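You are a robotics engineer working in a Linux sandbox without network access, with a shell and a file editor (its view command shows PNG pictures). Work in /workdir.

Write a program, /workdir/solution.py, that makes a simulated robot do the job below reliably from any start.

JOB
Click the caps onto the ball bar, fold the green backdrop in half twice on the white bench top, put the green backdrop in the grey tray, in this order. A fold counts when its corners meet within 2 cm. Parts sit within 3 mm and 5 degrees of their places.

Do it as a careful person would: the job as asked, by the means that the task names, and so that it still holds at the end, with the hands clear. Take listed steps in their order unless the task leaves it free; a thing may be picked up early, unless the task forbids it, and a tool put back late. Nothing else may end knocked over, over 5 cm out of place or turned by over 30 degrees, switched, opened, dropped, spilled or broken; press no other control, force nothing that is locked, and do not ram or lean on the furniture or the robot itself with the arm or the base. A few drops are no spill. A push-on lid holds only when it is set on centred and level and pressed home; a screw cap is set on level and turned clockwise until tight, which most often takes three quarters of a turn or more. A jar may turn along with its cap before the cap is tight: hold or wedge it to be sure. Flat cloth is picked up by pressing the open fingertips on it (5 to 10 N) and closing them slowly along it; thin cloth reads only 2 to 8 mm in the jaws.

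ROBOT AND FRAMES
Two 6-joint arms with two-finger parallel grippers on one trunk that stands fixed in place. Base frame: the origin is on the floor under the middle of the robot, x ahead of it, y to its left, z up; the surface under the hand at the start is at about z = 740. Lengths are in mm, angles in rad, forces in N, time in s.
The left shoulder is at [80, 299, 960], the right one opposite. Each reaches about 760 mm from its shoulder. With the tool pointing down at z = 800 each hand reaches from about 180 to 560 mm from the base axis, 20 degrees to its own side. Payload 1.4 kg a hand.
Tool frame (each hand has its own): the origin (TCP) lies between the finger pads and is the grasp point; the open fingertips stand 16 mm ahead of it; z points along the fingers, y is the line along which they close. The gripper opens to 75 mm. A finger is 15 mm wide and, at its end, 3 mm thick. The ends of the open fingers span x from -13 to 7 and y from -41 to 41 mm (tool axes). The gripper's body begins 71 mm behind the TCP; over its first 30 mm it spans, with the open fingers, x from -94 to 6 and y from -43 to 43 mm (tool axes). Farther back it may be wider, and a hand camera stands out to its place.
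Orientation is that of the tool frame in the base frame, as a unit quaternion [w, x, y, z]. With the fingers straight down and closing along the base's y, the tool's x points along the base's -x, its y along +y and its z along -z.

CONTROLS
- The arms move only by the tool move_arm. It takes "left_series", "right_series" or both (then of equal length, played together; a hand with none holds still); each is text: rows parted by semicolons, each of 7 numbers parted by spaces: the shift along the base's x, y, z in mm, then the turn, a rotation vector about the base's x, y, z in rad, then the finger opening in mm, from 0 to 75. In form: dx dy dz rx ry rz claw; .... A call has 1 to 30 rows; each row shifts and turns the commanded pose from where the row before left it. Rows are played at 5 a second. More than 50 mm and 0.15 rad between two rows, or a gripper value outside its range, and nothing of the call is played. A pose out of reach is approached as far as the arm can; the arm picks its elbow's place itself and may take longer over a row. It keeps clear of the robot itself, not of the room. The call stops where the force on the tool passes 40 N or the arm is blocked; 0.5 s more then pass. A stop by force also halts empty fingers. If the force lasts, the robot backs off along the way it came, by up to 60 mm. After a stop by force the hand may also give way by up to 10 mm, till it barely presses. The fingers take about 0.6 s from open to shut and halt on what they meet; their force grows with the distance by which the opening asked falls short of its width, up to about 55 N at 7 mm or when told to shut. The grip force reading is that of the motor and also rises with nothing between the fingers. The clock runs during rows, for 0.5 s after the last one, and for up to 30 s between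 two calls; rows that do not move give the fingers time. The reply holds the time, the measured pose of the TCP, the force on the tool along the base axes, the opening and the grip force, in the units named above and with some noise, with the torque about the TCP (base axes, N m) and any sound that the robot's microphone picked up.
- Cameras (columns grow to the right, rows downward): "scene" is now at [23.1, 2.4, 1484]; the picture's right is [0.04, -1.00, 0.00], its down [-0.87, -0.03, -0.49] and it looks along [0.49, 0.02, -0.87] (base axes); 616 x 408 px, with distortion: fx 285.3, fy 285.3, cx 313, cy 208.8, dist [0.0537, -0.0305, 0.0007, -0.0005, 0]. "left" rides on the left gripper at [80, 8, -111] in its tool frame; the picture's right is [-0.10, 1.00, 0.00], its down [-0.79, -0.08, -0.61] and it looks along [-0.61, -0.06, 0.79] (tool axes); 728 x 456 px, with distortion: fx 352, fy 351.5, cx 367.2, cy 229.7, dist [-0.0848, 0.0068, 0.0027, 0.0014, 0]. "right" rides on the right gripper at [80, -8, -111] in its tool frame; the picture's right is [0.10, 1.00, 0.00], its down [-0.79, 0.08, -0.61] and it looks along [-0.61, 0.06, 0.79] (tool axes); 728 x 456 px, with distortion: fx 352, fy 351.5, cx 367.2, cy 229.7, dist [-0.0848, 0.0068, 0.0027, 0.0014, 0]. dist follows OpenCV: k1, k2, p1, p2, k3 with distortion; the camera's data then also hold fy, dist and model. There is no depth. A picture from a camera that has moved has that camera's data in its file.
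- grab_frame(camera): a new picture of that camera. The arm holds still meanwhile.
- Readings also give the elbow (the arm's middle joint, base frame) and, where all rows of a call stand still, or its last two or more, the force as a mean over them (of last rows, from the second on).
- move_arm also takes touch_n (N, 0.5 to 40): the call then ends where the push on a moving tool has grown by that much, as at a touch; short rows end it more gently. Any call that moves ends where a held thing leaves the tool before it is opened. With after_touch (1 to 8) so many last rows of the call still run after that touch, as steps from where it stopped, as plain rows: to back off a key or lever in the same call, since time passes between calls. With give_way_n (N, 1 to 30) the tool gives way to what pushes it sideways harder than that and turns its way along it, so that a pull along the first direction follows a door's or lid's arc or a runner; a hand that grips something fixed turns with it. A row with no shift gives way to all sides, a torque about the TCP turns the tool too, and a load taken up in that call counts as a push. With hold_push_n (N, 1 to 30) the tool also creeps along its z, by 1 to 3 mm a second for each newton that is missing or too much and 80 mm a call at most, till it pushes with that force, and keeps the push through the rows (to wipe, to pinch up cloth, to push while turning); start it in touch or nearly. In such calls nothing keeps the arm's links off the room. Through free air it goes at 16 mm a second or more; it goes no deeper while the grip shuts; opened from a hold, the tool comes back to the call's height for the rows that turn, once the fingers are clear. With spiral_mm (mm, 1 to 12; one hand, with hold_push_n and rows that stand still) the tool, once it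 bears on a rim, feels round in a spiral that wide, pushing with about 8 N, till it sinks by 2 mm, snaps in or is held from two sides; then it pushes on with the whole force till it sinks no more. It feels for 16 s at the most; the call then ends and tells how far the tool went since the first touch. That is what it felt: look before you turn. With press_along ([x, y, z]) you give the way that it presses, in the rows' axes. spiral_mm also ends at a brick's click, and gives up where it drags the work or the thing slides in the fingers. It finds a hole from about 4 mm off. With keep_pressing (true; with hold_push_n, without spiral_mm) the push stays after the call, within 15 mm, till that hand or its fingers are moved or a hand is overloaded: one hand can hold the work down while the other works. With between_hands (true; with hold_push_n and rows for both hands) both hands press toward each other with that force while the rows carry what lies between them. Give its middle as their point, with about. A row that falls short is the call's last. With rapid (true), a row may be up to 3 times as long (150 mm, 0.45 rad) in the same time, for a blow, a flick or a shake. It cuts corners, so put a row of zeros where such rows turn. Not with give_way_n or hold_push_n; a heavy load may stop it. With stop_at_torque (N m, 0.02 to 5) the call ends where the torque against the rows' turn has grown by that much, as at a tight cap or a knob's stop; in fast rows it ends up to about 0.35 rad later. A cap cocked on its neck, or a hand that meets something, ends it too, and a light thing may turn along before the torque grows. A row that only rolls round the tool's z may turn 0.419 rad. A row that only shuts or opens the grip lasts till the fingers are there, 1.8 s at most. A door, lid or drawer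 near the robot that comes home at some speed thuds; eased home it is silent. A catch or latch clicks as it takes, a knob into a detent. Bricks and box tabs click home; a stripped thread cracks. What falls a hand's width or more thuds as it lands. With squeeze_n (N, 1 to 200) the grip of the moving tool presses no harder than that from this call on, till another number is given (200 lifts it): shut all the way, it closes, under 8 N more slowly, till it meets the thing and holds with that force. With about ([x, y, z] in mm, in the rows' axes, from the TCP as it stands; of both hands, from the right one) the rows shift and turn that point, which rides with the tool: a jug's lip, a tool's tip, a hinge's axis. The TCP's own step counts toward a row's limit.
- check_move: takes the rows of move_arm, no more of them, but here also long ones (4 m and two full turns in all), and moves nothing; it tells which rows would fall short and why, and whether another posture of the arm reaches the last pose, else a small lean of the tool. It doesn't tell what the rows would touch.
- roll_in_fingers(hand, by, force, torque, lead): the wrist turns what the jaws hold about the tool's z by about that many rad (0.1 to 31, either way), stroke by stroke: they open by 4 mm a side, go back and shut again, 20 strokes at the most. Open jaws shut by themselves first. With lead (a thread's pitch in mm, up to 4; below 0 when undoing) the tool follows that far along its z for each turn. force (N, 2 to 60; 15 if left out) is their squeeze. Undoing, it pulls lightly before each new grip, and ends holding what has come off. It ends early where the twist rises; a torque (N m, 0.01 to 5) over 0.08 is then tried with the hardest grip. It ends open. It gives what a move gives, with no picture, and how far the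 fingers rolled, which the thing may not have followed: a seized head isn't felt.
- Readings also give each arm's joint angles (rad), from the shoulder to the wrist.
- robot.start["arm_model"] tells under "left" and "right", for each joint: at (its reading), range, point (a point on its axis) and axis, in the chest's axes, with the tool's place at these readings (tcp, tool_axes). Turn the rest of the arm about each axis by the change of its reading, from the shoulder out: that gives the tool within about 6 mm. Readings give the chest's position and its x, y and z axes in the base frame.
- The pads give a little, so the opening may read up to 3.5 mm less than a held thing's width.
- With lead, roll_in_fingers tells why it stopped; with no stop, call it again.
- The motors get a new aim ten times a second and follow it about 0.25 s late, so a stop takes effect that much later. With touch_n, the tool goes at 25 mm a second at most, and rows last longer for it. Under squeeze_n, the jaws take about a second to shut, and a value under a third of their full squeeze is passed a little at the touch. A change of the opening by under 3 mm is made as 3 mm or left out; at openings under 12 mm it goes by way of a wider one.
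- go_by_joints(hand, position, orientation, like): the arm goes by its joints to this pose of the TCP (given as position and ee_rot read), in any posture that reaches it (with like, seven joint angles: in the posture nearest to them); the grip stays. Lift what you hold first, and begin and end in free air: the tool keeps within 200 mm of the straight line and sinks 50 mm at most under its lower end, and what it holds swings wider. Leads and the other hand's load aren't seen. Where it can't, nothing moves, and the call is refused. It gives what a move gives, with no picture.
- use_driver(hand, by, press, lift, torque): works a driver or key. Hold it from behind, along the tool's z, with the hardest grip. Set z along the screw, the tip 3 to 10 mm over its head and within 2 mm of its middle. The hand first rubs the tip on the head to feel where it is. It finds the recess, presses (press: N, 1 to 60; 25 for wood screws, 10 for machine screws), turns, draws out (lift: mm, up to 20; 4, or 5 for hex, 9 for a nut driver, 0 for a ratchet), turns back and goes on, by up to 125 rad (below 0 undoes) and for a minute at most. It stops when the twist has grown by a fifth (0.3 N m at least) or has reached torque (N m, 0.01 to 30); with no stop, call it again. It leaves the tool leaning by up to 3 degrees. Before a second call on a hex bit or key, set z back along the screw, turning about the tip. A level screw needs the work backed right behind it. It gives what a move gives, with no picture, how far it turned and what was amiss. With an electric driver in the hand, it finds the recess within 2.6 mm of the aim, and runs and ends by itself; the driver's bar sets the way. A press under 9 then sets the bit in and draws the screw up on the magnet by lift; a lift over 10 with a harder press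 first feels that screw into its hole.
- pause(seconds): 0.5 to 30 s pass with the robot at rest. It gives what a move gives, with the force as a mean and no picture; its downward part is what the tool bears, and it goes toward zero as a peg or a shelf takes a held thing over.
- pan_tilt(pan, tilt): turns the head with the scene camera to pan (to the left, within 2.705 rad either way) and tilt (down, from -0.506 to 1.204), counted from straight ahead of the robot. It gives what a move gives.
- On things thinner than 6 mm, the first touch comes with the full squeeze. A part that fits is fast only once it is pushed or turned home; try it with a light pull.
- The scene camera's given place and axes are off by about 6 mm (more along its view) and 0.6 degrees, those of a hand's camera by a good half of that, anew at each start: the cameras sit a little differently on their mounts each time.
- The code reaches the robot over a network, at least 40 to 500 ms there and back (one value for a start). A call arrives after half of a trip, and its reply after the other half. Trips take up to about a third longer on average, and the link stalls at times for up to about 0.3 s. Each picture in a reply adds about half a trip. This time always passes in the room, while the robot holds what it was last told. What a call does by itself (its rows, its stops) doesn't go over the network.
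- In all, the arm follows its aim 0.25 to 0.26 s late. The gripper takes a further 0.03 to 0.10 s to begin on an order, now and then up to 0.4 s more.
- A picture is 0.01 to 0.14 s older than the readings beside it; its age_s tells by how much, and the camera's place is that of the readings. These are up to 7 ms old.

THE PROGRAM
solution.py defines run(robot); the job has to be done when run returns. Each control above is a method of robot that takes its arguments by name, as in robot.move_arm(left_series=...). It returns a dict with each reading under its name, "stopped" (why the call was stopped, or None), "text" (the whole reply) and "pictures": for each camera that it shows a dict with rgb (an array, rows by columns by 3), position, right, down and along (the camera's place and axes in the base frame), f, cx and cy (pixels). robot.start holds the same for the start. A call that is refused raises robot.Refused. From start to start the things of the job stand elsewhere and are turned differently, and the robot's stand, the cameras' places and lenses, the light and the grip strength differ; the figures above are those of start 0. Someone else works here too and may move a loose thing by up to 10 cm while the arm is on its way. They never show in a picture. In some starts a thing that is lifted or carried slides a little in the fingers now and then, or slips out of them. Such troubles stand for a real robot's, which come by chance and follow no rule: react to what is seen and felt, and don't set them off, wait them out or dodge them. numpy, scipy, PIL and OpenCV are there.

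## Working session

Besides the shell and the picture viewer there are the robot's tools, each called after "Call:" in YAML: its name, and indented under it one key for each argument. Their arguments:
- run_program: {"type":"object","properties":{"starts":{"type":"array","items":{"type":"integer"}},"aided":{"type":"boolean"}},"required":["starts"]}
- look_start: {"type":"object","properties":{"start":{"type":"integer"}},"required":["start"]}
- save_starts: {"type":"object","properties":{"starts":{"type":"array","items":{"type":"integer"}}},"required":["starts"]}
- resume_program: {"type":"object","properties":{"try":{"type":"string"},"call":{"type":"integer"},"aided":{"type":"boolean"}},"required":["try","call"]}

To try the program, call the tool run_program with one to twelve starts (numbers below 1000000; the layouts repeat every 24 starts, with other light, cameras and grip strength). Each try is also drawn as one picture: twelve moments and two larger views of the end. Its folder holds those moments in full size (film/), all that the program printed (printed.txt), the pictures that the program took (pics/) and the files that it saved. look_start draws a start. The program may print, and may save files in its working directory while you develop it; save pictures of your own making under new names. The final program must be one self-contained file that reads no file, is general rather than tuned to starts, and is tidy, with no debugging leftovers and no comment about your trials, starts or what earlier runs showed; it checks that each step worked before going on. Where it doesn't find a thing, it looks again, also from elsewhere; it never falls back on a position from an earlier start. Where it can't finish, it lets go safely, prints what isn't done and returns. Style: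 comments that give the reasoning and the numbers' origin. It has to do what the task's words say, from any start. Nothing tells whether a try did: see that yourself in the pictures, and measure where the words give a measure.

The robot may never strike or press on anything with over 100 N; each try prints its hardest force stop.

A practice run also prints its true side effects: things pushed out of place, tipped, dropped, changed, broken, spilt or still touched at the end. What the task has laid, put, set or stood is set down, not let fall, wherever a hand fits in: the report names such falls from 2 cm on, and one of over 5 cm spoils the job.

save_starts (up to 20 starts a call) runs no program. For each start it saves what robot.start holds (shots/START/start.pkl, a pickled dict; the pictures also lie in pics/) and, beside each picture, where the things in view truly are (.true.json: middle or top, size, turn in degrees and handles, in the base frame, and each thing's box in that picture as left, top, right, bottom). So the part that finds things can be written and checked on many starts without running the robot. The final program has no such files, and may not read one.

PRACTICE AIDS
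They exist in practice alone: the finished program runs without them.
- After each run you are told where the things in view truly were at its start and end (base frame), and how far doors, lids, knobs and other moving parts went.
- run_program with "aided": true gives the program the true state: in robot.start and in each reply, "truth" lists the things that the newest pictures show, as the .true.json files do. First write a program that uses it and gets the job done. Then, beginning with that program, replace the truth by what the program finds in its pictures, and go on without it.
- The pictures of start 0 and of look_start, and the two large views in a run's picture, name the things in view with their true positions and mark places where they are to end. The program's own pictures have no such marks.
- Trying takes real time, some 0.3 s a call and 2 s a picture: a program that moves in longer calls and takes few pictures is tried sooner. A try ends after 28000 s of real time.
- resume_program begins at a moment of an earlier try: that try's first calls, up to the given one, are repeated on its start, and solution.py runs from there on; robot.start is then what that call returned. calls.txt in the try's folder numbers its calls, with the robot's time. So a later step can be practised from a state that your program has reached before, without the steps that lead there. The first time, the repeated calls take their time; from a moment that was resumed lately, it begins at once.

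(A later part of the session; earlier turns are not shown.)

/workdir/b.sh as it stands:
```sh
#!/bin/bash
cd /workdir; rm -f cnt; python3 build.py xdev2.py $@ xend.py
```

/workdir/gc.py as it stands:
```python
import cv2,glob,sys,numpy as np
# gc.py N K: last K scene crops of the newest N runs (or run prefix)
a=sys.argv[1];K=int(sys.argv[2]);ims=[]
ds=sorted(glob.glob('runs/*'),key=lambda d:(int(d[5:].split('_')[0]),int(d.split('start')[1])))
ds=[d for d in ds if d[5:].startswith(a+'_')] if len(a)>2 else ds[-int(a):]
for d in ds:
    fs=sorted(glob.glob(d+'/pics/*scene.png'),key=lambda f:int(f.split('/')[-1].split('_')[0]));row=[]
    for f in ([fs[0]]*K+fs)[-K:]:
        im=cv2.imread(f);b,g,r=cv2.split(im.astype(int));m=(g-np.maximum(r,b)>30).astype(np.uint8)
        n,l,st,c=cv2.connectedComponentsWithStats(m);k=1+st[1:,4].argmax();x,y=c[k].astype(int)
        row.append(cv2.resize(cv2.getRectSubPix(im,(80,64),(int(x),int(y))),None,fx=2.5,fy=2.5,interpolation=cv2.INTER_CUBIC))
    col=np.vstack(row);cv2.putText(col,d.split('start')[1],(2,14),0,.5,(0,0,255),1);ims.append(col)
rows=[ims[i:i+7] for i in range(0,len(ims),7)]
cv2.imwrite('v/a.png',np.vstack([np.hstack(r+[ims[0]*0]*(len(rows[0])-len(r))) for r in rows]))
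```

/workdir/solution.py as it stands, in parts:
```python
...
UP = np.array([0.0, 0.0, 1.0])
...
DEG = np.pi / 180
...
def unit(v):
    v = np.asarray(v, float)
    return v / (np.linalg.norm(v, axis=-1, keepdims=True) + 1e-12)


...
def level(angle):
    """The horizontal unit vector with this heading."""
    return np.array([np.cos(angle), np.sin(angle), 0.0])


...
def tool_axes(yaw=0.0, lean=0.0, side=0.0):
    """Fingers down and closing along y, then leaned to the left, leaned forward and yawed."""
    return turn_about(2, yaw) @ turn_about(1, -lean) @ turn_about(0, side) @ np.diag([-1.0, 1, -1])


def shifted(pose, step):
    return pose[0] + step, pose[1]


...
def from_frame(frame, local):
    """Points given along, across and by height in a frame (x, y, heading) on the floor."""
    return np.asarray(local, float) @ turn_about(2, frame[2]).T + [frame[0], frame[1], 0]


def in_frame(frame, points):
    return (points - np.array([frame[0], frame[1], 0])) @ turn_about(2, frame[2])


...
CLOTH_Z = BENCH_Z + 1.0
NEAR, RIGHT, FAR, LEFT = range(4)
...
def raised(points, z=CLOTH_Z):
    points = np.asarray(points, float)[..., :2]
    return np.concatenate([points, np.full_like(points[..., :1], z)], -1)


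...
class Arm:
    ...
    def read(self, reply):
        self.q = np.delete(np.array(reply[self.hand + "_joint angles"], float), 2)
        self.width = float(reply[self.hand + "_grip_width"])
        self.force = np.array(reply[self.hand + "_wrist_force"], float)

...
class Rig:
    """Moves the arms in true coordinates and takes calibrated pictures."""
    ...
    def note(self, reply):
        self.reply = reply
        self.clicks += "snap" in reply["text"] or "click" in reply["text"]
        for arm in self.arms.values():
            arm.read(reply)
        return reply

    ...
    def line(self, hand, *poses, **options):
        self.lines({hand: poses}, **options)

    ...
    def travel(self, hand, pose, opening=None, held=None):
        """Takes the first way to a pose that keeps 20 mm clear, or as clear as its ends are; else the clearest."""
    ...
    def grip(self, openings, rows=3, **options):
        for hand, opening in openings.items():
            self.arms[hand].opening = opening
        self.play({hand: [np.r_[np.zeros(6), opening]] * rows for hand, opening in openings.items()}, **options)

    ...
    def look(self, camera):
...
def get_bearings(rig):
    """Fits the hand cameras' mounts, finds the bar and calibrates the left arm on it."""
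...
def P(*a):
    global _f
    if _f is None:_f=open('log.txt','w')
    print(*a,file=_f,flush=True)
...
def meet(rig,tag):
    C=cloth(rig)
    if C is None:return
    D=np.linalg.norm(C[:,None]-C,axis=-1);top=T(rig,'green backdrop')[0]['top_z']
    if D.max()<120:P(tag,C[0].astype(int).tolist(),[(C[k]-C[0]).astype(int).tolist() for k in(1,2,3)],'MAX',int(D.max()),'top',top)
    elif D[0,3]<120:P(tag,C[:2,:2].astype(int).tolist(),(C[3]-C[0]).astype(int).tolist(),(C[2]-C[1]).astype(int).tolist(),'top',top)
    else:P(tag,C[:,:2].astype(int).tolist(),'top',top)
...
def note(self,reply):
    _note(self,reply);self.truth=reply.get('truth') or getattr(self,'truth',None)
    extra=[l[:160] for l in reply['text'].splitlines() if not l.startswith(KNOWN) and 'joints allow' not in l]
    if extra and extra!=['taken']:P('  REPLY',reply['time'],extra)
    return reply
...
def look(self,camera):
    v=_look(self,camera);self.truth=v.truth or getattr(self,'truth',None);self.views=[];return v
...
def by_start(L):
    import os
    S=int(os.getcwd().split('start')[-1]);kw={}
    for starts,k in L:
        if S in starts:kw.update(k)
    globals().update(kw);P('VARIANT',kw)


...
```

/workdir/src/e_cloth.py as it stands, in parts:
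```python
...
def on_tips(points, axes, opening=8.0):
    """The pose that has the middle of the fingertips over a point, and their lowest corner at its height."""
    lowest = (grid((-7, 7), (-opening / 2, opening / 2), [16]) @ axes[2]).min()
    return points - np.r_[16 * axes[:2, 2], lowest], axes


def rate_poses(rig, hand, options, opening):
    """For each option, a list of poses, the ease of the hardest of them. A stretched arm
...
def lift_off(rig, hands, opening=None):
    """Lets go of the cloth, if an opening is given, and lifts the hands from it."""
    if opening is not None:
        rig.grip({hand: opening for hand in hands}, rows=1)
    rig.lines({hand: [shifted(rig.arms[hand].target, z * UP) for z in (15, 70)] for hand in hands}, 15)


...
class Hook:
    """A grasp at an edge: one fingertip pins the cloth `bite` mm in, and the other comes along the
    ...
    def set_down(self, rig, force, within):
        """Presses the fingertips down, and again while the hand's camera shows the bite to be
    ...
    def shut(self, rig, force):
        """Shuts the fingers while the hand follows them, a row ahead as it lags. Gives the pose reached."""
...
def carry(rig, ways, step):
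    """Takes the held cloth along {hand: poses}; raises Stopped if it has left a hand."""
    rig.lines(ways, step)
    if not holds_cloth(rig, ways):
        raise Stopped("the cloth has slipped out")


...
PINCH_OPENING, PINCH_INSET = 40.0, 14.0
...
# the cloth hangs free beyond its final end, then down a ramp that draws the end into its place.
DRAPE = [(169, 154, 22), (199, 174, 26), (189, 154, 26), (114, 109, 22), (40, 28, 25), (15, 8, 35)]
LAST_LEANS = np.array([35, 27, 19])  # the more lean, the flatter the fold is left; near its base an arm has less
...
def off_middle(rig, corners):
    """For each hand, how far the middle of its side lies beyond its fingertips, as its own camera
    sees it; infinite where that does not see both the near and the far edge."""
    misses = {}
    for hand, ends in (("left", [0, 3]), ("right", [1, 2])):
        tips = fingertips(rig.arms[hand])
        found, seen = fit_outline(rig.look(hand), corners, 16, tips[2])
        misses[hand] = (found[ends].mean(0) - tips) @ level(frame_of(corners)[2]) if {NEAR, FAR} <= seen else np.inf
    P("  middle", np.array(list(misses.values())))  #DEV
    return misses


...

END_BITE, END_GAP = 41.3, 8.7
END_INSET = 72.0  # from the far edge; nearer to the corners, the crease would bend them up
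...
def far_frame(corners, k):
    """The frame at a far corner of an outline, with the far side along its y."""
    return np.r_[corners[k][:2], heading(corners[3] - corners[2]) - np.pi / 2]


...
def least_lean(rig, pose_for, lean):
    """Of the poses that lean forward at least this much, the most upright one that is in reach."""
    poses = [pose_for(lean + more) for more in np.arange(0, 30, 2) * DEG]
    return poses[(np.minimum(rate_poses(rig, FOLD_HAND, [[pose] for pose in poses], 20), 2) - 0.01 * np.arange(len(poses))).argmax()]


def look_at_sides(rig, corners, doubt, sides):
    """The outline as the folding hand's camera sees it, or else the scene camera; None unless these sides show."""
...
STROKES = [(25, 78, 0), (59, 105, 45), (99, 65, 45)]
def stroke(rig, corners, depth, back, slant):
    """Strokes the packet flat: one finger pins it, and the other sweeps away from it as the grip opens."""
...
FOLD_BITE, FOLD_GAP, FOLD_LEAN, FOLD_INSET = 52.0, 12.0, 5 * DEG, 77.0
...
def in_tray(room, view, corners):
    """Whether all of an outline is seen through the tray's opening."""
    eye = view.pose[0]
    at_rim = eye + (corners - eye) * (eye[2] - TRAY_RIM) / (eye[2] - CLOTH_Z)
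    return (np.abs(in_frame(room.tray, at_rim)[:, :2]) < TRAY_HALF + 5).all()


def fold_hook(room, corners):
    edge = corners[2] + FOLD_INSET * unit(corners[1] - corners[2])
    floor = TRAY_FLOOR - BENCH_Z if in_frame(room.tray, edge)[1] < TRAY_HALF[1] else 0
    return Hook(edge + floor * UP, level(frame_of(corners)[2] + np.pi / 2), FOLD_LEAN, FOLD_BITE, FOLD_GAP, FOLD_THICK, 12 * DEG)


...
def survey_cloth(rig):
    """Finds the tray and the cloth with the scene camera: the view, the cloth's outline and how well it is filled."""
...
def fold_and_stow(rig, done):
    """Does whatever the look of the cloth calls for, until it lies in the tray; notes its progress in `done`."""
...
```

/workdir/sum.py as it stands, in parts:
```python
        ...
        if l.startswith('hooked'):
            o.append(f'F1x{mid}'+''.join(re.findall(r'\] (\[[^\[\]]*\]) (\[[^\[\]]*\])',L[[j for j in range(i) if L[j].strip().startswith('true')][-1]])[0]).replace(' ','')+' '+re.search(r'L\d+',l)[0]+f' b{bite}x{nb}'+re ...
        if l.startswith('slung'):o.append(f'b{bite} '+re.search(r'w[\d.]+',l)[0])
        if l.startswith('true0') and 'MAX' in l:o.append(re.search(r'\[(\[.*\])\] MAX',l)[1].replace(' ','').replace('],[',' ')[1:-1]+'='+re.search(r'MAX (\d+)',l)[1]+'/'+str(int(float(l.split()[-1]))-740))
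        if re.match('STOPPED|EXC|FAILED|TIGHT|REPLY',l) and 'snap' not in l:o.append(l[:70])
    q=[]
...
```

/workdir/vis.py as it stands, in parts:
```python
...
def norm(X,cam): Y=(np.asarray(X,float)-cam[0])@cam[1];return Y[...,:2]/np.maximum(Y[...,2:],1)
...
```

View /workdir/v/a.png

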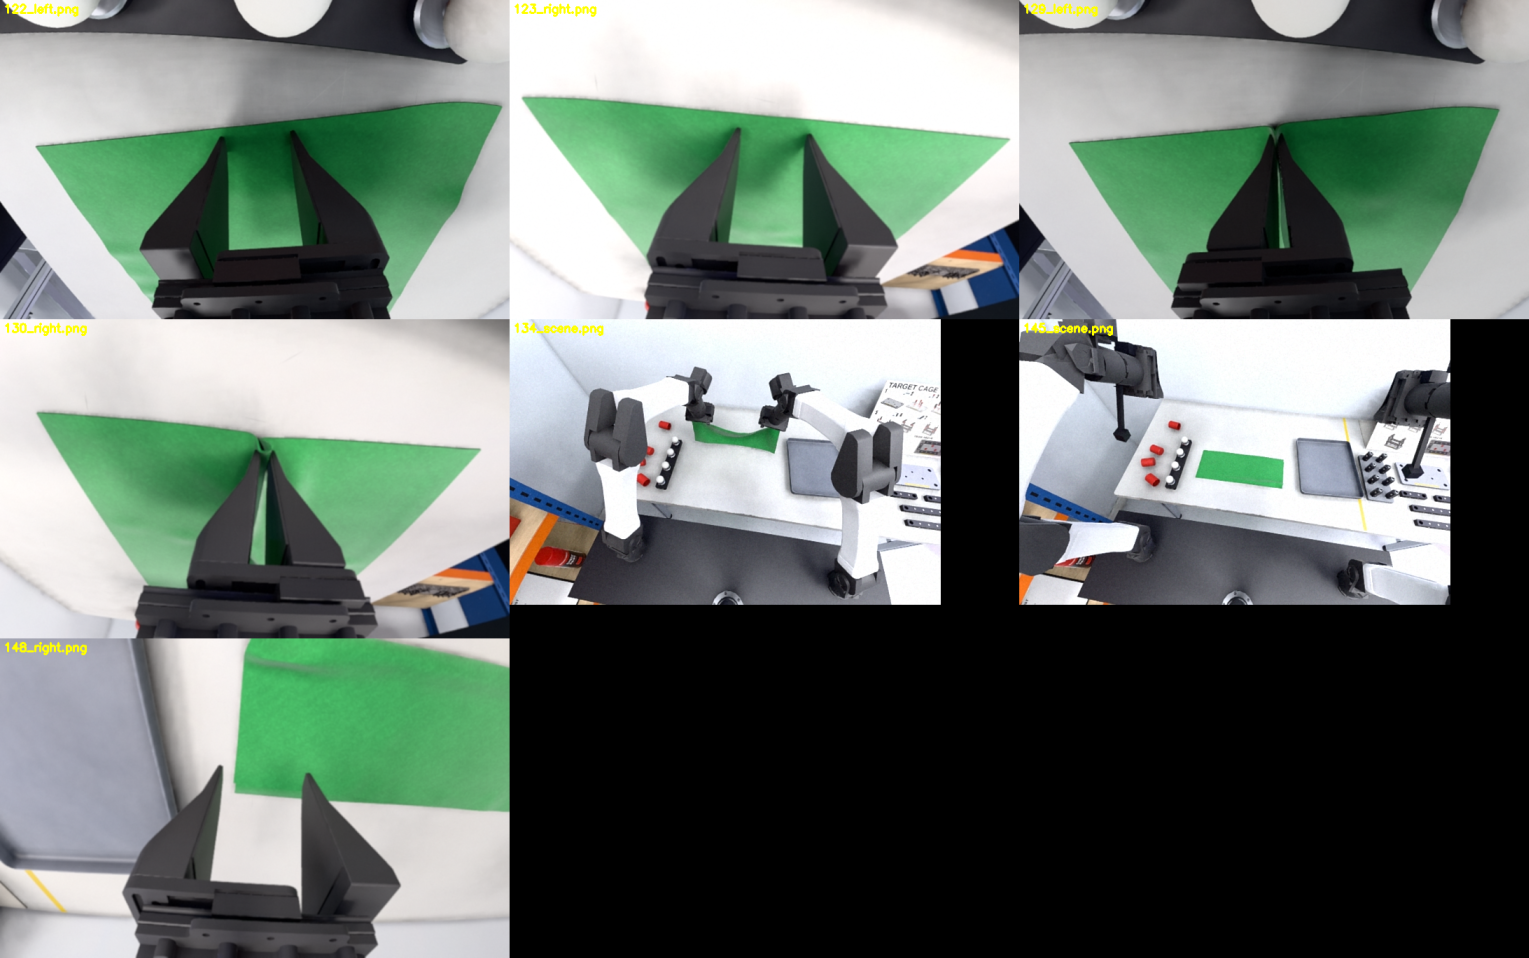

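```bash
cd /workdir && for d in runs/195_* runs/197_* runs/201_*; do echo ${d#runs/} $(grep -h "pinched" $d/log.txt | tail -1 | grep -oE "w[0-9.]+") $(python3 sum.py ${d:5:3} | grep "^${d#*start}:" | grep -oE "F1[x0-9]*\[[^]]*\]\[[^]]*\]" | head -1); done | paste - - 
```

```text
195_start0 w3.1 w2.0 F1x0[-1,-3,2][1,2,2]	195_start10 w7.2 w2.2 F1x0[-1,-3,2][1,3,1]
195_start11 w4.9 w5.2 F1x0[1,-4,2][-12,-2,2]	195_start2 w5.6 w5.3 F1x0[1,-5,2][-10,0,2]
195_start5 w3.1 w2.1 F1x0[0,-4,2][1,1,2]	195_start6 w2.5 w2.5 F1x0[0,-3,2][1,3,1]
195_start7 w7.0 w2.5 F1x0[-1,-2,2][1,3,1]	195_start9 w2.2 w2.2 F1x0[1,-5,2][-13,-2,3]
197_start12 w2.5 w6.5 F1x0[-1,-2,2][2,2,1]	197_start14 w4.9 w5.8 F1x0[-1,-3,2][0,3,2]
197_start16 w2.7 w7.9 F1x0[-2,-1,2][1,2,1]	197_start17 w4.7 w4.0 F1x0[0,-3,2][-1,2,2]
197_start18 w1.9 w5.7 F1x0[25,-1,1][1,0,2]	197_start19 w2.6 w5.5 F1x0[27,-12,0][-2,-9,1]
197_start2 w2.0 w2.0 F1x0[0,-2,2][0,2,1]	197_start9 w1.9 w2.2 F1x0[26,-6,1][14,-2,5]
201_start1 w7.0 w5.1 F1x2[1,-3,2][1,3,1]	201_start12 w6.3 w6.5 F1x2[-1,-2,2][2,2,1]
201_start14 w2.6 w5.8 F1x2[0,-4,2][-1,3,2]	201_start16 w5.4 w5.2 F1x2[25,-7,1][24,-1,0]
201_start18 w2.1 w2.7 F1x2[1,-4,2][0,2,2]	201_start19 w3.8 w7.0 F1x3[0,-2,2][1,1,1]
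201_start20 w2.7 w4.6 F1x2[0,-4,2][0,2,2]	201_start21 w1.9 w2.3 F1x2[24,-8,1][26,-2,0]
201_start22 w3.8 w2.1 F1x2[1,-4,2][0,2,2]	201_start3 w2.1 w4.6 F1x2[1,-3,2][1,1,1]
201_start8 w6.2 w2.2 F1x2[2,-3,2][2,3,1]	201_start9 w1.9 w5.9 F1x2[0,-5,3][-16,-1,3]
```

```bash
cd /workdir && python3 - <<'E'
s=open('src/e_cloth.py').read()
def rep(a,b):
    global s
    assert s.count(a)>=1,a
    s=s.replace(a,b)
rep("DRAPE = [(169, 154, 22), (199, 174, 26), (189, 154, 26), (114, 109, 22), (40, 28, 25), (15, 8, 35)]","DRAPE = [(169, 154, 22), (202, 174, 26), (198, 155, 26), (115, 128, 22), (40, 36, 25), (15, 8, 35)]")
rep("END_BITE, END_GAP = 41.3, 8.7","END_BITE, END_GAP = 40.3, 9.7")
rep("""    P("  middle", np.array(list(misses.values())))  #DEV
""","")
rep("""else np.inf
    return misses""","""else np.inf
        P("  middle", hand, round(misses[hand], 1), round(np.linalg.norm(np.diff(found[ends], axis=0)), 1))  #DEV
    return misses""")
open('src/e_cloth.py','w').write(s)
E
cat > x87.py <<'E'
MODE='A';POST=[(25,135,0),(25,78,0)]
OB,OT,OF,OI=55,4.7,14,60
HANG=[(135,168,0),(92,168,0),(88,150,0),(30,125,1),(-30,45,1),(-50,12,.5)];HSIDE=0
OWAY=[(0,205,0),(-108,200,0),(-104,170,0),(-40,140,0),(25,50,-10),(45,14,-10)]
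def open_hook(c,lean):return Hook(c[3]+OI*unit(c[0]-c[3]),level(far_frame(c,3)[2]-np.pi/2),lean,OB,12,OT,12*DEG)
def leans_of(way):return [round(np.arcsin(p[1][0,2])/DEG) for p in way]
def stowC(rig,corners):
    room,h=rig.room,'right'
    leans=np.arange(0,42,3)*DEG;r=rate_poses(rig,h,[[open_hook(corners,l).pose(),open_hook(corners,l).pose(0)] for l in leans],OB+12);lean=leans[(np.minimum(r,3)-leans).argmax()]
    rig.travel(h,shifted(open_hook(corners,lean+5*DEG).pose(),80*UP),OB+12);corners=look_at_sides(rig,corners,20,{LEFT,FAR})
    hook=open_hook(corners,lean);hook.set_down(rig,OF,2)
    pose=hook.shut(rig,OF);rig.look(h);meet(rig,f'  slung w{rig.arms[h].width} L{lean/DEG:.0f}')
    x,y,_=in_frame(room.tray,hook.pin);lane=x/2
    way=[least_lean(rig,lambda a:on_tips(from_frame(room.tray,[xx,along,CLOTH_Z+z]),tool_axes(room.tray[2],a,s*DEG)),l)
         for xx,along,z,s,l in [(x,y-3,25,0,lean),(x,y-100,150,0,lean),(x,y-150,205,0,5*DEG)]+[(lane,*w,5*DEG) for w in OWAY]]
    for a,b,tag in((0,5,'hang'),(5,9,'down')):
        carry(rig,{h:way[a:b]},12);rig.look(h);meet(rig,f'  T{tag} {leans_of(way[a:b])}')
    rig.grip({h:24},rows=1);left=level(room.tray[2]+np.pi/2)
    rig.line(h,*(shifted(way[-1],z*UP+y*left) for y,z in ((8,10),(24,25))),step=8);lift_off(rig,[h])
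def stowB(rig,corners):
    room,h,opening=rig.room,'right',FOLD_BITE+FOLD_GAP
    rig.travel(h,shifted(fold_hook(room,corners).pose(),80*UP),opening);corners=look_at_sides(rig,corners,20,{RIGHT})
    hook=fold_hook(room,corners);hook.set_down(rig,14,2);hook.shut(rig,14);rig.look(h);meet(rig,f'  slung w{rig.arms[h].width}')
    x,y,_=in_frame(room.tray,hook.pin);lane=x/2
    way=[least_lean(rig,lambda a:on_tips(from_frame(room.tray,[lane+(x-lane)*np.clip((along-92)/max(y-92,1),0,1),along,CLOTH_Z+z]),tool_axes(room.tray[2],a,s*HSIDE*DEG)),FOLD_LEAN)
         for along,z,s in [(y-3,20,0),(max(y-30,150),110,0)]+HANG]
    for a,b,tag in((0,2,'up'),(2,4,'hang'),(4,6,'touch'),(6,8,'down')):
        carry(rig,{h:way[a:b]},10 if a>3 else 15)
        if tag=='hang':rig.note(rig.robot.pause(seconds=1));rig.look('scene')
        rig.look(h);meet(rig,f'  T{tag} {leans_of(way[a:b])}')
    lift_off(rig,[h],26)
_stow=stow
def stow(rig,corners,least):
    {'A':lambda:_stow(rig,corners,1),'B':lambda:stowB(rig,corners),'C':lambda:stowC(rig,corners)}[MODE]()
    for s in (POST if MODE!='C' else STROKES[:2]):
        view,corners,fill=survey_cloth(rig);meet(rig,'  true0');corners=raised(corners,CLOTH_Z+4)
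        stroke(rig,corners,*s)
    view,corners,fill=survey_cloth(rig);meet(rig,'  true0');P('  where',in_frame(rig.room.tray,corners)[:,:2].round().ravel(),in_tray(rig.room,view,corners));raise SystemExit
def run(robot):
    by_start(VAR)
    rig=Rig(robot);get_bearings(rig)
    try:fold_and_stow(rig,set())
    except SystemExit:pass
E
cat > xv.py <<'E'
VAR=[((26,35,38,46),dict(MODE='A')),((27,33,42,40,25),dict(MODE='B')),((45,36,28),dict(MODE='C')),
((26,35,33,42,45,36),dict(PINCH_OPENING=34.))]
E
sed -i 's/if l.startswith(.middle.):mid+=1/if l.startswith("middle"):mid+=.5/; s/F1x{mid}/F1x{mid:.0f}/; s/\[:420\]/[:330]/; s/STOPPED|EXC|FAILED|TIGHT|REPLY/STOPPED|EXC|FAILED|REPLY/' sum.py
./b.sh x87.py xv.py; python3 -c "exec(open('solution.py').read())"
```

```text
(no output)
```

Call:
run_program:
  starts: [26,35,38,46,27,33,42,40,25,45,36,28]
  aided: true

```text
start 26: the program ran to its end; ended at 340 s after 205 calls; force stops 0; side effects: none; picture: runs/202_start26/film.png
truly, at the start (base frame, mm): sphere cap middle [546.0, 408.0, 759.0], turned -100.0 degrees; sphere cap middle [461.0, 503.0, 759.0], turned 75.0 degrees; sphere cap middle [641.0, 464.0, 759.0], turned -38.0 degrees; sphere cap middle [444.0, 432.0, 759.0], turned -157.0 degrees; green backdrop middle [492.0, 82.0, 741.0], its own corners [[313.0, 247.0, 741.0], [368.0, -129.0, 741.0], [673.0, -83.0, 741.0], [615.0, 291.0, 742.0]], 99% lying open; white bench top top [598.0, -245.0, 740.0], turned -90.0 degrees; tray top [565.0, -274.0, 744.0], turned -85.0 degrees; ball bar middle [483.0, 340.0, 771.0], turned -90.0 degrees
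truly, at the end (base frame, mm): sphere cap middle [546.0, 408.0, 759.0], turned -100.0 degrees; sphere cap middle [461.0, 503.0, 759.0], turned 75.0 degrees; sphere cap middle [641.0, 464.0, 759.0], turned -38.0 degrees; sphere cap middle [444.0, 432.0, 759.0], turned -157.0 degrees; green backdrop middle [519.0, -306.0, 748.0], its own corners [[604.0, -222.0, 745.0], [603.0, -237.0, 753.0], [603.0, -231.0, 749.0], [604.0, -225.0, 747.0]], 25% lying open; white bench top top [598.0, -245.0, 740.0], turned -90.0 degrees; tray top [565.0, -274.0, 744.0], turned -85.0 degrees; ball bar middle [483.0, 340.0, 771.0], turned -90.0 degrees; hexagon post middle [451.0, -496.0, 776.0], turned -90.0 degrees; grey tray middle [565.0, -274.0, 752.0], turned -85.0 degrees; hexagon post middle [509.0, -496.0, 776.0], turned -90.0 degrees

start 35: the program ran to its end; ended at 347 s after 209 calls; force stops 0; side effects: none; picture: runs/202_start35/film.png
truly, at the start (base frame, mm): sphere cap middle [506.0, 302.0, 765.0], turned -75.0 degrees; sphere cap middle [701.0, 381.0, 759.0], turned -8.0 degrees; sphere cap middle [517.0, 391.0, 759.0], turned 7.0 degrees; sphere cap middle [432.0, 317.0, 759.0], turned 64.0 degrees; green backdrop middle [582.0, -9.0, 741.0], its own corners [[406.0, 158.0, 741.0], [455.0, -218.0, 741.0], [760.0, -177.0, 741.0], [708.0, 198.0, 742.0]], 99% lying open; white bench top top [648.0, -345.0, 740.0], turned -90.0 degrees; tray top [524.0, -404.0, 744.0], turned -92.0 degrees; ball bar middle [533.0, 240.0, 771.0], turned -90.0 degrees; red reject bin middle [110.0, 611.0, 1010.0], turned 0.0 degrees
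truly, at the end (base frame, mm): sphere cap middle [506.0, 302.0, 765.0], turned -75.0 degrees; sphere cap middle [701.0, 381.0, 759.0], turned -8.0 degrees; sphere cap middle [517.0, 391.0, 759.0], turned 7.0 degrees; sphere cap middle [432.0, 317.0, 759.0], turned 64.0 degrees; green backdrop middle [505.0, -427.0, 748.0], its own corners [[593.0, -345.0, 745.0], [594.0, -364.0, 753.0], [594.0, -354.0, 749.0], [592.0, -353.0, 747.0]], 26% lying open; white bench top top [648.0, -345.0, 740.0], turned -90.0 degrees; tray top [524.0, -404.0, 744.0], turned -92.0 degrees; ball bar middle [533.0, 240.0, 771.0], turned -90.0 degrees; grey tray middle [524.0, -404.0, 752.0], turned -92.0 degrees

start 38: the program ran to its end; ended at 403 s after 232 calls; force stops 0; side effects: none; picture: runs/202_start38/film.png
truly, at the start (base frame, mm): sphere cap middle [348.0, 418.0, 759.0], turned 40.0 degrees; sphere cap middle [507.0, 416.0, 759.0], turned -142.0 degrees; sphere cap middle [647.0, 445.0, 759.0], turned -14.0 degrees; sphere cap middle [434.0, 502.0, 759.0], turned 154.0 degrees; green backdrop middle [552.0, 63.0, 741.0], its own corners [[372.0, 226.0, 741.0], [430.0, -149.0, 741.0], [734.0, -100.0, 741.0], [673.0, 273.0, 742.0]], 99% lying open; white bench top top [598.0, -245.0, 740.0], turned -90.0 degrees; tray top [507.0, -312.0, 744.0], turned -95.0 degrees; ball bar middle [483.0, 340.0, 771.0], turned -90.0 degrees
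truly, at the end (base frame, mm): sphere cap middle [348.0, 418.0, 759.0], turned 40.0 degrees; sphere cap middle [507.0, 416.0, 759.0], turned -142.0 degrees; sphere cap middle [647.0, 445.0, 759.0], turned -14.0 degrees; sphere cap middle [434.0, 502.0, 759.0], turned 154.0 degrees; green backdrop middle [467.0, -329.0, 748.0], its own corners [[544.0, -231.0, 745.0], [544.0, -257.0, 752.0], [543.0, -246.0, 749.0], [544.0, -240.0, 748.0]], 26% lying open; white bench top top [598.0, -245.0, 740.0], turned -90.0 degrees; tray top [507.0, -312.0, 744.0], turned -95.0 degrees; ball bar middle [483.0, 340.0, 771.0], turned -90.0 degrees; grey tray middle [507.0, -312.0, 752.0], turned -95.0 degrees; hexagon post middle [451.0, -496.0, 776.0], turned -90.0 degrees; hexagon post middle [509.0, -496.0, 776.0], turned -90.0 degrees

start 46: the program ran to its end; ended at 404 s after 259 calls; force stops 0; side effects: none; picture: runs/202_start46/film.png
truly, at the start (base frame, mm): sphere cap middle [537.0, 354.0, 759.0], turned -4.0 degrees; sphere cap middle [519.0, 467.0, 759.0], turned 0.0 degrees; sphere cap middle [398.0, 358.0, 759.0], turned -22.0 degrees; sphere cap middle [747.0, 352.0, 759.0], turned 144.0 degrees; green backdrop middle [540.0, 39.0, 741.0], its own corners [[379.0, 221.0, 741.0], [396.0, -159.0, 741.0], [703.0, -143.0, 741.0], [683.0, 235.0, 742.0]], 99% lying open; white bench top top [598.0, -295.0, 740.0], turned -90.0 degrees; tray top [598.0, -346.0, 744.0], turned -97.0 degrees; ball bar middle [483.0, 290.0, 771.0], turned -90.0 degrees
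truly, at the end (base frame, mm): sphere cap middle [537.0, 354.0, 759.0], turned -4.0 degrees; sphere cap middle [519.0, 467.0, 759.0], turned 0.0 degrees; sphere cap middle [398.0, 358.0, 759.0], turned -22.0 degrees; sphere cap middle [747.0, 352.0, 759.0], turned 144.0 degrees; green backdrop middle [527.0, -357.0, 751.0], its own corners [[628.0, -300.0, 745.0], [629.0, -314.0, 754.0], [630.0, -300.0, 750.0], [627.0, -305.0, 747.0]], 24% lying open; white bench top top [598.0, -295.0, 740.0], turned -90.0 degrees; tray top [598.0, -346.0, 744.0], turned -97.0 degrees; ball bar middle [483.0, 290.0, 771.0], turned -90.0 degrees

start 27: the program ran to its end; ended at 391 s after 230 calls; force stops 0; side effects: none; picture: runs/202_start27/film.png
truly, at the start (base frame, mm): sphere cap middle [516.0, 562.0, 759.0], turned -4.0 degrees; sphere cap middle [274.0, 516.0, 759.0], turned 90.0 degrees; sphere cap middle [376.0, 471.0, 759.0], turned 172.0 degrees; sphere cap middle [659.0, 474.0, 759.0], turned 48.0 degrees; green backdrop middle [440.0, 135.0, 741.0], its own corners [[278.0, 316.0, 741.0], [296.0, -63.0, 741.0], [604.0, -47.0, 741.0], [582.0, 331.0, 742.0]], 98% lying open; white bench top top [548.0, -195.0, 740.0], turned -90.0 degrees; tray top [536.0, -239.0, 744.0], turned -91.0 degrees; ball bar middle [433.0, 390.0, 771.0], turned -90.0 degrees; grey tray middle [536.0, -239.0, 752.0], turned -91.0 degrees
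truly, at the end (base frame, mm): sphere cap middle [516.0, 562.0, 759.0], turned -4.0 degrees; sphere cap middle [274.0, 516.0, 759.0], turned 90.0 degrees; sphere cap middle [376.0, 471.0, 759.0], turned 172.0 degrees; sphere cap middle [659.0, 474.0, 759.0], turned 48.0 degrees; green backdrop middle [477.0, -246.0, 748.0], its own corners [[558.0, -161.0, 745.0], [561.0, -176.0, 753.0], [559.0, -162.0, 750.0], [558.0, -167.0, 747.0]], 25% lying open; white bench top top [548.0, -195.0, 740.0], turned -90.0 degrees; tray top [536.0, -239.0, 744.0], turned -91.0 degrees; hexagon post middle [401.0, -446.0, 776.0], turned -90.0 degrees; hexagon post middle [459.0, -446.0, 776.0], turned -90.0 degrees; ball bar middle [433.0, 390.0, 771.0], turned -90.0 degrees; hexagon post middle [517.0, -446.0, 776.0], turned -90.0 degrees; hexagon post middle [401.0, -504.0, 776.0], turned -90.0 degrees; grey tray middle [536.0, -239.0, 752.0], turned -91.0 degrees; hexagon post middle [459.0, -504.0, 776.0], turned -90.0 degrees; hexagon post middle [575.0, -446.0, 776.0], turned -90.0 degrees; hexagon post middle [517.0, -504.0, 776.0], turned -90.0 degrees

start 33: the program ran to its end; ended at 446 s after 302 calls; force stops 0; side effects: none; picture: runs/202_start33/film.png
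truly, at the start (base frame, mm): sphere cap middle [479.0, 461.0, 759.0], turned -106.0 degrees; sphere cap middle [410.0, 474.0, 759.0], turned -73.0 degrees; sphere cap middle [641.0, 430.0, 759.0], turned 80.0 degrees; sphere cap middle [327.0, 423.0, 759.0], turned 62.0 degrees; green backdrop middle [524.0, 84.0, 741.0], its own corners [[344.0, 247.0, 741.0], [402.0, -128.0, 741.0], [706.0, -79.0, 741.0], [645.0, 294.0, 742.0]], 99% lying open; white bench top top [548.0, -245.0, 740.0], turned -90.0 degrees; tray top [513.0, -323.0, 744.0], turned -87.0 degrees; ball bar middle [433.0, 340.0, 771.0], turned -90.0 degrees
truly, at the end (base frame, mm): sphere cap middle [479.0, 461.0, 759.0], turned -106.0 degrees; sphere cap middle [410.0, 474.0, 759.0], turned -73.0 degrees; sphere cap middle [641.0, 430.0, 759.0], turned 80.0 degrees; sphere cap middle [327.0, 423.0, 759.0], turned 62.0 degrees; green backdrop middle [500.0, -336.0, 748.0], its own corners [[577.0, -247.0, 745.0], [575.0, -255.0, 755.0], [573.0, -243.0, 749.0], [576.0, -250.0, 747.0]], 25% lying open; white bench top top [548.0, -245.0, 740.0], turned -90.0 degrees; tray top [513.0, -323.0, 744.0], turned -87.0 degrees; ball bar middle [433.0, 340.0, 771.0], turned -90.0 degrees; grey tray middle [513.0, -323.0, 752.0], turned -87.0 degrees; hexagon post middle [401.0, -496.0, 776.0], turned -90.0 degrees; hexagon post middle [459.0, -496.0, 776.0], turned -90.0 degrees; hexagon post middle [517.0, -496.0, 776.0], turned -90.0 degrees

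start 42: the program ran to its end; ended at 375 s after 239 calls; force stops 0; side effects: none; picture: runs/202_start42/film.png
truly, at the start (base frame, mm): sphere cap middle [361.0, 476.0, 759.0], turned -163.0 degrees; sphere cap middle [566.0, 517.0, 759.0], turned -25.0 degrees; sphere cap middle [460.0, 465.0, 759.0], turned -28.0 degrees; sphere cap middle [412.0, 550.0, 759.0], turned -141.0 degrees; green backdrop middle [544.0, 105.0, 741.0], its own corners [[374.0, 279.0, 741.0], [409.0, -99.0, 741.0], [715.0, -69.0, 741.0], [677.0, 307.0, 742.0]], 99% lying open; white bench top top [598.0, -195.0, 740.0], turned -90.0 degrees; tray top [554.0, -236.0, 744.0], turned -95.0 degrees; ball bar middle [483.0, 390.0, 771.0], turned -90.0 degrees
truly, at the end (base frame, mm): sphere cap middle [361.0, 476.0, 759.0], turned -163.0 degrees; sphere cap middle [566.0, 517.0, 759.0], turned -25.0 degrees; sphere cap middle [460.0, 465.0, 759.0], turned -28.0 degrees; sphere cap middle [412.0, 550.0, 759.0], turned -141.0 degrees; green backdrop middle [481.0, -240.0, 750.0], its own corners [[576.0, -161.0, 745.0], [576.0, -191.0, 754.0], [575.0, -178.0, 749.0], [575.0, -169.0, 748.0]], 25% lying open; white bench top top [598.0, -195.0, 740.0], turned -90.0 degrees; tray top [554.0, -236.0, 744.0], turned -95.0 degrees; hexagon post middle [451.0, -446.0, 776.0], turned -90.0 degrees; ball bar middle [483.0, 390.0, 771.0], turned -90.0 degrees; hexagon post middle [509.0, -446.0, 776.0], turned -90.0 degrees; hexagon post middle [451.0, -504.0, 776.0], turned -90.0 degrees; hexagon post middle [567.0, -446.0, 776.0], turned -90.0 degrees; grey tray middle [554.0, -236.0, 752.0], turned -95.0 degrees; hexagon post middle [509.0, -504.0, 776.0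], turned -90.0 degrees

start 40: the program ran to its end; ended at 429 s after 207 calls; force stops 0; side effects: none; picture: runs/202_start40/film.png
truly, at the start (base frame, mm): sphere cap middle [461.0, 491.0, 759.0], turned -159.0 degrees; sphere cap middle [387.0, 483.0, 759.0], turned 9.0 degrees; sphere cap middle [443.0, 409.0, 759.0], turned 5.0 degrees; sphere cap middle [593.0, 415.0, 759.0], turned 107.0 degrees; green backdrop middle [504.0, 84.0, 741.0], its own corners [[342.0, 265.0, 741.0], [361.0, -114.0, 741.0], [668.0, -97.0, 741.0], [646.0, 281.0, 742.0]], 99% lying open; white bench top top [598.0, -245.0, 740.0], turned -90.0 degrees; tray top [548.0, -310.0, 744.0], turned -82.0 degrees; ball bar middle [483.0, 340.0, 771.0], turned -90.0 degrees
truly, at the end (base frame, mm): sphere cap middle [461.0, 491.0, 759.0], turned -159.0 degrees; sphere cap middle [387.0, 483.0, 759.0], turned 9.0 degrees; sphere cap middle [443.0, 409.0, 759.0], turned 5.0 degrees; sphere cap middle [593.0, 415.0, 759.0], turned 107.0 degrees; green backdrop middle [516.0, -326.0, 749.0], its own corners [[590.0, -225.0, 745.0], [591.0, -246.0, 753.0], [597.0, -246.0, 750.0], [590.0, -240.0, 748.0]], 25% lying open; white bench top top [598.0, -245.0, 740.0], turned -90.0 degrees; tray top [548.0, -310.0, 744.0], turned -82.0 degrees; ball bar middle [483.0, 340.0, 771.0], turned -90.0 degrees; hexagon post middle [451.0, -496.0, 776.0], turned -90.0 degrees; grey tray middle [548.0, -310.0, 752.0], turned -82.0 degrees; hexagon post middle [509.0, -496.0, 776.0], turned -90.0 degrees

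start 25: the program ran to its end; ended at 340 s after 210 calls; force stops 0; side effects: none; picture: runs/202_start25/film.png
truly, at the start (base frame, mm): sphere cap middle [388.0, 441.0, 759.0], turned -104.0 degrees; sphere cap middle [472.0, 442.0, 759.0], turned -176.0 degrees; sphere cap middle [641.0, 232.0, 759.0], turned 90.0 degrees; sphere cap middle [644.0, 426.0, 759.0], turned -149.0 degrees; green backdrop middle [479.0, 13.0, 741.0], its own corners [[302.0, 180.0, 741.0], [352.0, -196.0, 741.0], [658.0, -154.0, 741.0], [604.0, 221.0, 742.0]], 99% lying open; white bench top top [548.0, -295.0, 740.0], turned -90.0 degrees; tray top [464.0, -369.0, 744.0], turned -88.0 degrees; ball bar middle [433.0, 290.0, 771.0], turned -90.0 degrees
truly, at the end (base frame, mm): sphere cap middle [388.0, 441.0, 759.0], turned -104.0 degrees; sphere cap middle [472.0, 442.0, 759.0], turned -176.0 degrees; sphere cap middle [641.0, 232.0, 759.0], turned 90.0 degrees; sphere cap middle [644.0, 426.0, 759.0], turned -149.0 degrees; green backdrop middle [442.0, -390.0, 748.0], its own corners [[521.0, -302.0, 745.0], [530.0, -322.0, 754.0], [527.0, -308.0, 750.0], [520.0, -307.0, 747.0]], 26% lying open; white bench top top [548.0, -295.0, 740.0], turned -90.0 degrees; tray top [464.0, -369.0, 744.0], turned -88.0 degrees; ball bar middle [433.0, 290.0, 771.0], turned -90.0 degrees; grey tray middle [464.0, -369.0, 752.0], turned -88.0 degrees

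start 45: the program ran to its end; ended at 433 s after 243 calls; force stops 1, the hardest at 40 N; side effects: none; picture: runs/202_start45/film.png
truly, at the start (base frame, mm): sphere cap middle [370.0, 455.0, 759.0], turned -120.0 degrees; sphere cap middle [619.0, 414.0, 759.0], turned 10.0 degrees; sphere cap middle [451.0, 467.0, 759.0], turned 89.0 degrees; sphere cap middle [574.0, 498.0, 759.0], turned 10.0 degrees; green backdrop middle [548.0, 82.0, 741.0], its own corners [[397.0, 273.0, 741.0], [393.0, -107.0, 741.0], [701.0, -109.0, 741.0], [702.0, 269.0, 742.0]], 99% lying open; white bench top top [598.0, -245.0, 740.0], turned -90.0 degrees; tray top [559.0, -289.0, 744.0], turned -78.0 degrees; ball bar middle [483.0, 340.0, 771.0], turned -90.0 degrees; red reject bin middle [60.0, 711.0, 1010.0], turned 0.0 degrees
truly, at the end (base frame, mm): sphere cap middle [370.0, 455.0, 759.0], turned -120.0 degrees; sphere cap middle [619.0, 414.0, 759.0], turned 10.0 degrees; sphere cap middle [451.0, 467.0, 759.0], turned 89.0 degrees; sphere cap middle [574.0, 498.0, 759.0], turned 10.0 degrees; green backdrop middle [556.0, -304.0, 748.0], its own corners [[614.0, -205.0, 745.0], [626.0, -209.0, 751.0], [619.0, -201.0, 749.0], [617.0, -207.0, 746.0]], 26% lying open; white bench top top [598.0, -245.0, 740.0], turned -90.0 degrees; tray top [559.0, -289.0, 744.0], turned -78.0 degrees; ball bar middle [483.0, 340.0, 771.0], turned -90.0 degrees; hexagon post middle [451.0, -496.0, 776.0], turned -90.0 degrees; grey tray middle [559.0, -289.0, 752.0], turned -78.0 degrees; hexagon post middle [509.0, -496.0, 776.0], turned -90.0 degrees

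start 36: the program ran to its end; ended at 385 s after 207 calls; force stops 0; side effects: none; picture: runs/202_start36/film.png
truly, at the start (base frame, mm): sphere cap middle [311.0, 491.0, 759.0], turned -34.0 degrees; sphere cap middle [412.0, 504.0, 759.0], turned -173.0 degrees; sphere cap middle [715.0, 315.0, 759.0], turned 50.0 degrees; sphere cap middle [403.0, 431.0, 759.0], turned -46.0 degrees; green backdrop middle [441.0, 65.0, 741.0], its own corners [[277.0, 244.0, 741.0], [300.0, -135.0, 741.0], [607.0, -114.0, 741.0], [581.0, 263.0, 742.0]], 99% lying open; white bench top top [548.0, -245.0, 740.0], turned -90.0 degrees; tray top [549.0, -313.0, 744.0], turned -99.0 degrees; ball bar middle [433.0, 340.0, 771.0], turned -90.0 degrees
truly, at the end (base frame, mm): sphere cap middle [311.0, 491.0, 759.0], turned -34.0 degrees; sphere cap middle [412.0, 504.0, 759.0], turned -173.0 degrees; sphere cap middle [715.0, 315.0, 759.0], turned 50.0 degrees; sphere cap middle [403.0, 431.0, 759.0], turned -46.0 degrees; green backdrop middle [449.0, -316.0, 754.0], its own corners [[534.0, -255.0, 745.0], [553.0, -269.0, 749.0], [553.0, -264.0, 747.0], [541.0, -259.0, 746.0]], 23% lying open; white bench top top [548.0, -245.0, 740.0], turned -90.0 degrees; tray top [549.0, -313.0, 744.0], turned -99.0 degrees; ball bar middle [433.0, 340.0, 771.0], turned -90.0 degrees; hexagon post middle [401.0, -496.0, 776.0], turned -90.0 degrees; hexagon post middle [459.0, -496.0, 776.0], turned -90.0 degrees; grey tray middle [549.0, -313.0, 752.0], turned -99.0 degrees; hexagon post middle [517.0, -496.0, 776.0], turned -90.0 degrees

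start 28: the program ran to its end; ended at 427 s after 216 calls; force stops 0; side effects: none; picture: runs/202_start28/film.png
truly, at the start (base frame, mm): sphere cap middle [381.0, 436.0, 759.0], turned -113.0 degrees; sphere cap middle [459.0, 395.0, 759.0], turned 19.0 degrees; sphere cap middle [662.0, 305.0, 759.0], turned 58.0 degrees; sphere cap middle [773.0, 303.0, 759.0], turned 151.0 degrees; green backdrop middle [551.0, 37.0, 741.0], its own corners [[384.0, 213.0, 741.0], [413.0, -165.0, 741.0], [720.0, -139.0, 741.0], [687.0, 237.0, 742.0]], 99% lying open; white bench top top [598.0, -295.0, 740.0], turned -90.0 degrees; tray top [534.0, -341.0, 744.0], turned -90.0 degrees; ball bar middle [483.0, 290.0, 771.0], turned -90.0 degrees
truly, at the end (base frame, mm): sphere cap middle [381.0, 436.0, 759.0], turned -113.0 degrees; sphere cap middle [459.0, 395.0, 759.0], turned 19.0 degrees; sphere cap middle [662.0, 305.0, 759.0], turned 58.0 degrees; sphere cap middle [773.0, 303.0, 759.0], turned 151.0 degrees; green backdrop middle [489.0, -367.0, 749.0], its own corners [[567.0, -300.0, 745.0], [577.0, -296.0, 756.0], [574.0, -289.0, 749.0], [566.0, -280.0, 745.0]], 26% lying open; white bench top top [598.0, -295.0, 740.0], turned -90.0 degrees; tray top [534.0, -341.0, 744.0], turned -90.0 degrees; ball bar middle [483.0, 290.0, 771.0], turned -90.0 degrees; grey tray middle [534.0, -341.0, 752.0], turned -90.0 degrees
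```

```bash
cd /workdir; python3 sum.py 202; python3 gc.py 202 3
```

```text
25: B | F1x2[1,-3,2][0,2,1] L0 b40.3x2 w4.3 | 6,-9,10 5,-4,5 0,-3,2=14/15 | b53.1 w7.0 | 12,-18,9 7,-5,7 0,-5,3=23/29 | 12,-19,9 8,-5,7 0,-5,3=24/28 | 9,-20,9 6,-6,5 -1,-5,2=23/27
26: A,34.0 | F1x2[1,-2,2][2,2,1] L4 b39.9x3 w4.2 | 1,-14,9 0,-6,5 0,-4,3=16/17 | b53.8 w8.5 | 1,-14,9 0,-9,5 1,-3,3=16/24 | -1,-15,9 -1,-9,5 0,-4,3=17/24 | -1,-15,8 -1,-9,4 0,-3,2=17/33
27: B | F1x3[1,-3,2][0,1,2] L8 b40.0x2 w6.0 | 5,-6,7 5,0,4 1,-3,2=10/16 | b52.8 w8.5 | 5,-14,8 2,-1,5 1,-5,2=16/27 | 5,-14,8 2,-1,5 1,-6,2=16/26 | 3,-15,8 1,-1,5 0,-6,2=17/27
28: C | F1x2[1,-3,2][0,0,2] L0 b40.7x1 w4.0 | 6,-11,9 4,-4,6 0,-3,2=15/17 | b54.8 w6.2 | 9,19,12 6,15,-7 1,12,-8=24/31 | 10,4,8 8,12,1 -1,21,0=21/24 | 10,4,11 7,11,4 -1,20,0=22/28
33: B,34.0 | F1x3[1,-2,2][1,3,1] L0 b40.3x5 w6.5 | F1x3[1,-2,2][5,7,1] L0 b41.1x3 w3.0 | -1,2,8 0,11,3 1,-3,2=14/21 | b52.9 w10.4 | -1,-7,9 -4,5,4 0,-3,2=13/30 | -1,-9,10 -3,3,4 0,-3,2=13/29 | -2,-8,10 -4,4,4 -1,-3,2=13/29
35: A,34.0 | F1x2[0,-3,2][1,2,2] L0 b40.4x1 w4.8 | 2,-6,7 3,-2,5 0,-3,2=9/17 | b52.3 w9.3 | 4,-19,9 2,-8,5 -1,-8,3=21/32 | 2,-19,9 1,-8,5 -1,-8,3=21/27 | 1,-19,8 1,-9,4 -1,-8,2=20/30
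36: C,34.0 | F1x2[0,-2,2][1,2,1] L0 b40.6x1 w4.4 | 5,-9,10 5,-3,8 -1,-4,3=14/17 | b40.6 w6.9 | 27,-12,7 24,-8,5 9,-4,3=30/44 | 21,-13,4 19,-9,2 6,-5,1=25/43 | 19,-14,4 19,-9,2 7,-4,1=23/44
38: A | F1x3[1,-2,2][1,2,1] L4 b39.9x2 w4.5 | 5,-10,8 4,-4,5 0,-3,2=13/16 | b53.8 w6.3 | 2,-25,8 1,-15,5 0,-9,3=26/32 | 1,-25,8 0,-14,5 0,-9,3=26/27 | 0,-26,7 -1,-15,4 0,-9,3=26/27
40: B | F1x2[-1,-1,2][2,2,1] L0 b39.7x1 w4.0 | 0,-2,11 1,0,5 -2,-2,2=11/18 | b52.3 w4.8 | 7,-33,9 11,-21,6 2,-16,3=34/34 | 1,-23,10 8,-22,5 1,-16,3=25/31 | 1,-21,8 7,-21,5 0,-15,3=22/30
42: B,34.0 | F1x2[0,-2,2][3,2,1] L12 b40.2x2 w5.7 | 0,-13,8 3,-8,4 1,-3,2=15/18 | b53.4 w6.2 | 5,-29,9 2,-16,4 1,-7,3=30/40 | 4,-31,9 1,-17,4 1,-8,3=32/42 | 0,-30,9 -1,-17,4 -1,-8,3=31/46
45: C,34.0 | F1x2[2,-3,2][0,3,2] L4 b40.8x1 w3.7 | 2,-3,7 1,5,4 1,-5,2=10/20 | REPLY 324.1 ['stopped in row 3 (right hand): the force on the tool pas | STOPPED stopped in row 3 (right hand): the force on the tool passed it | 2,-3,7 1,5,4 1,-5,2=10/20 | b52.9 w5.9 | 5,11,5 6,9,2 3,-2,1=13/29 | 12,-2,6 5,6,3 2,-2,1=13/26 | 12,-4,6 5,4
46: A | F1x2[1,-3,2][2,2,1] L0 b39.9x1 w6.2 | F1x2[1,-3,2][7,11,1] L0 b39.7x4 w3.2 | 2,-3,8 -2,9,6 2,-3,2=13/20 | b53.8 w8.0 | 2,-12,8 2,0,7 0,-5,2=14/40 | 2,-13,9 2,0,7 -1,-5,2=15/41 | 1,-14,9 2,0,5 -1,-5,2=16/43
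```

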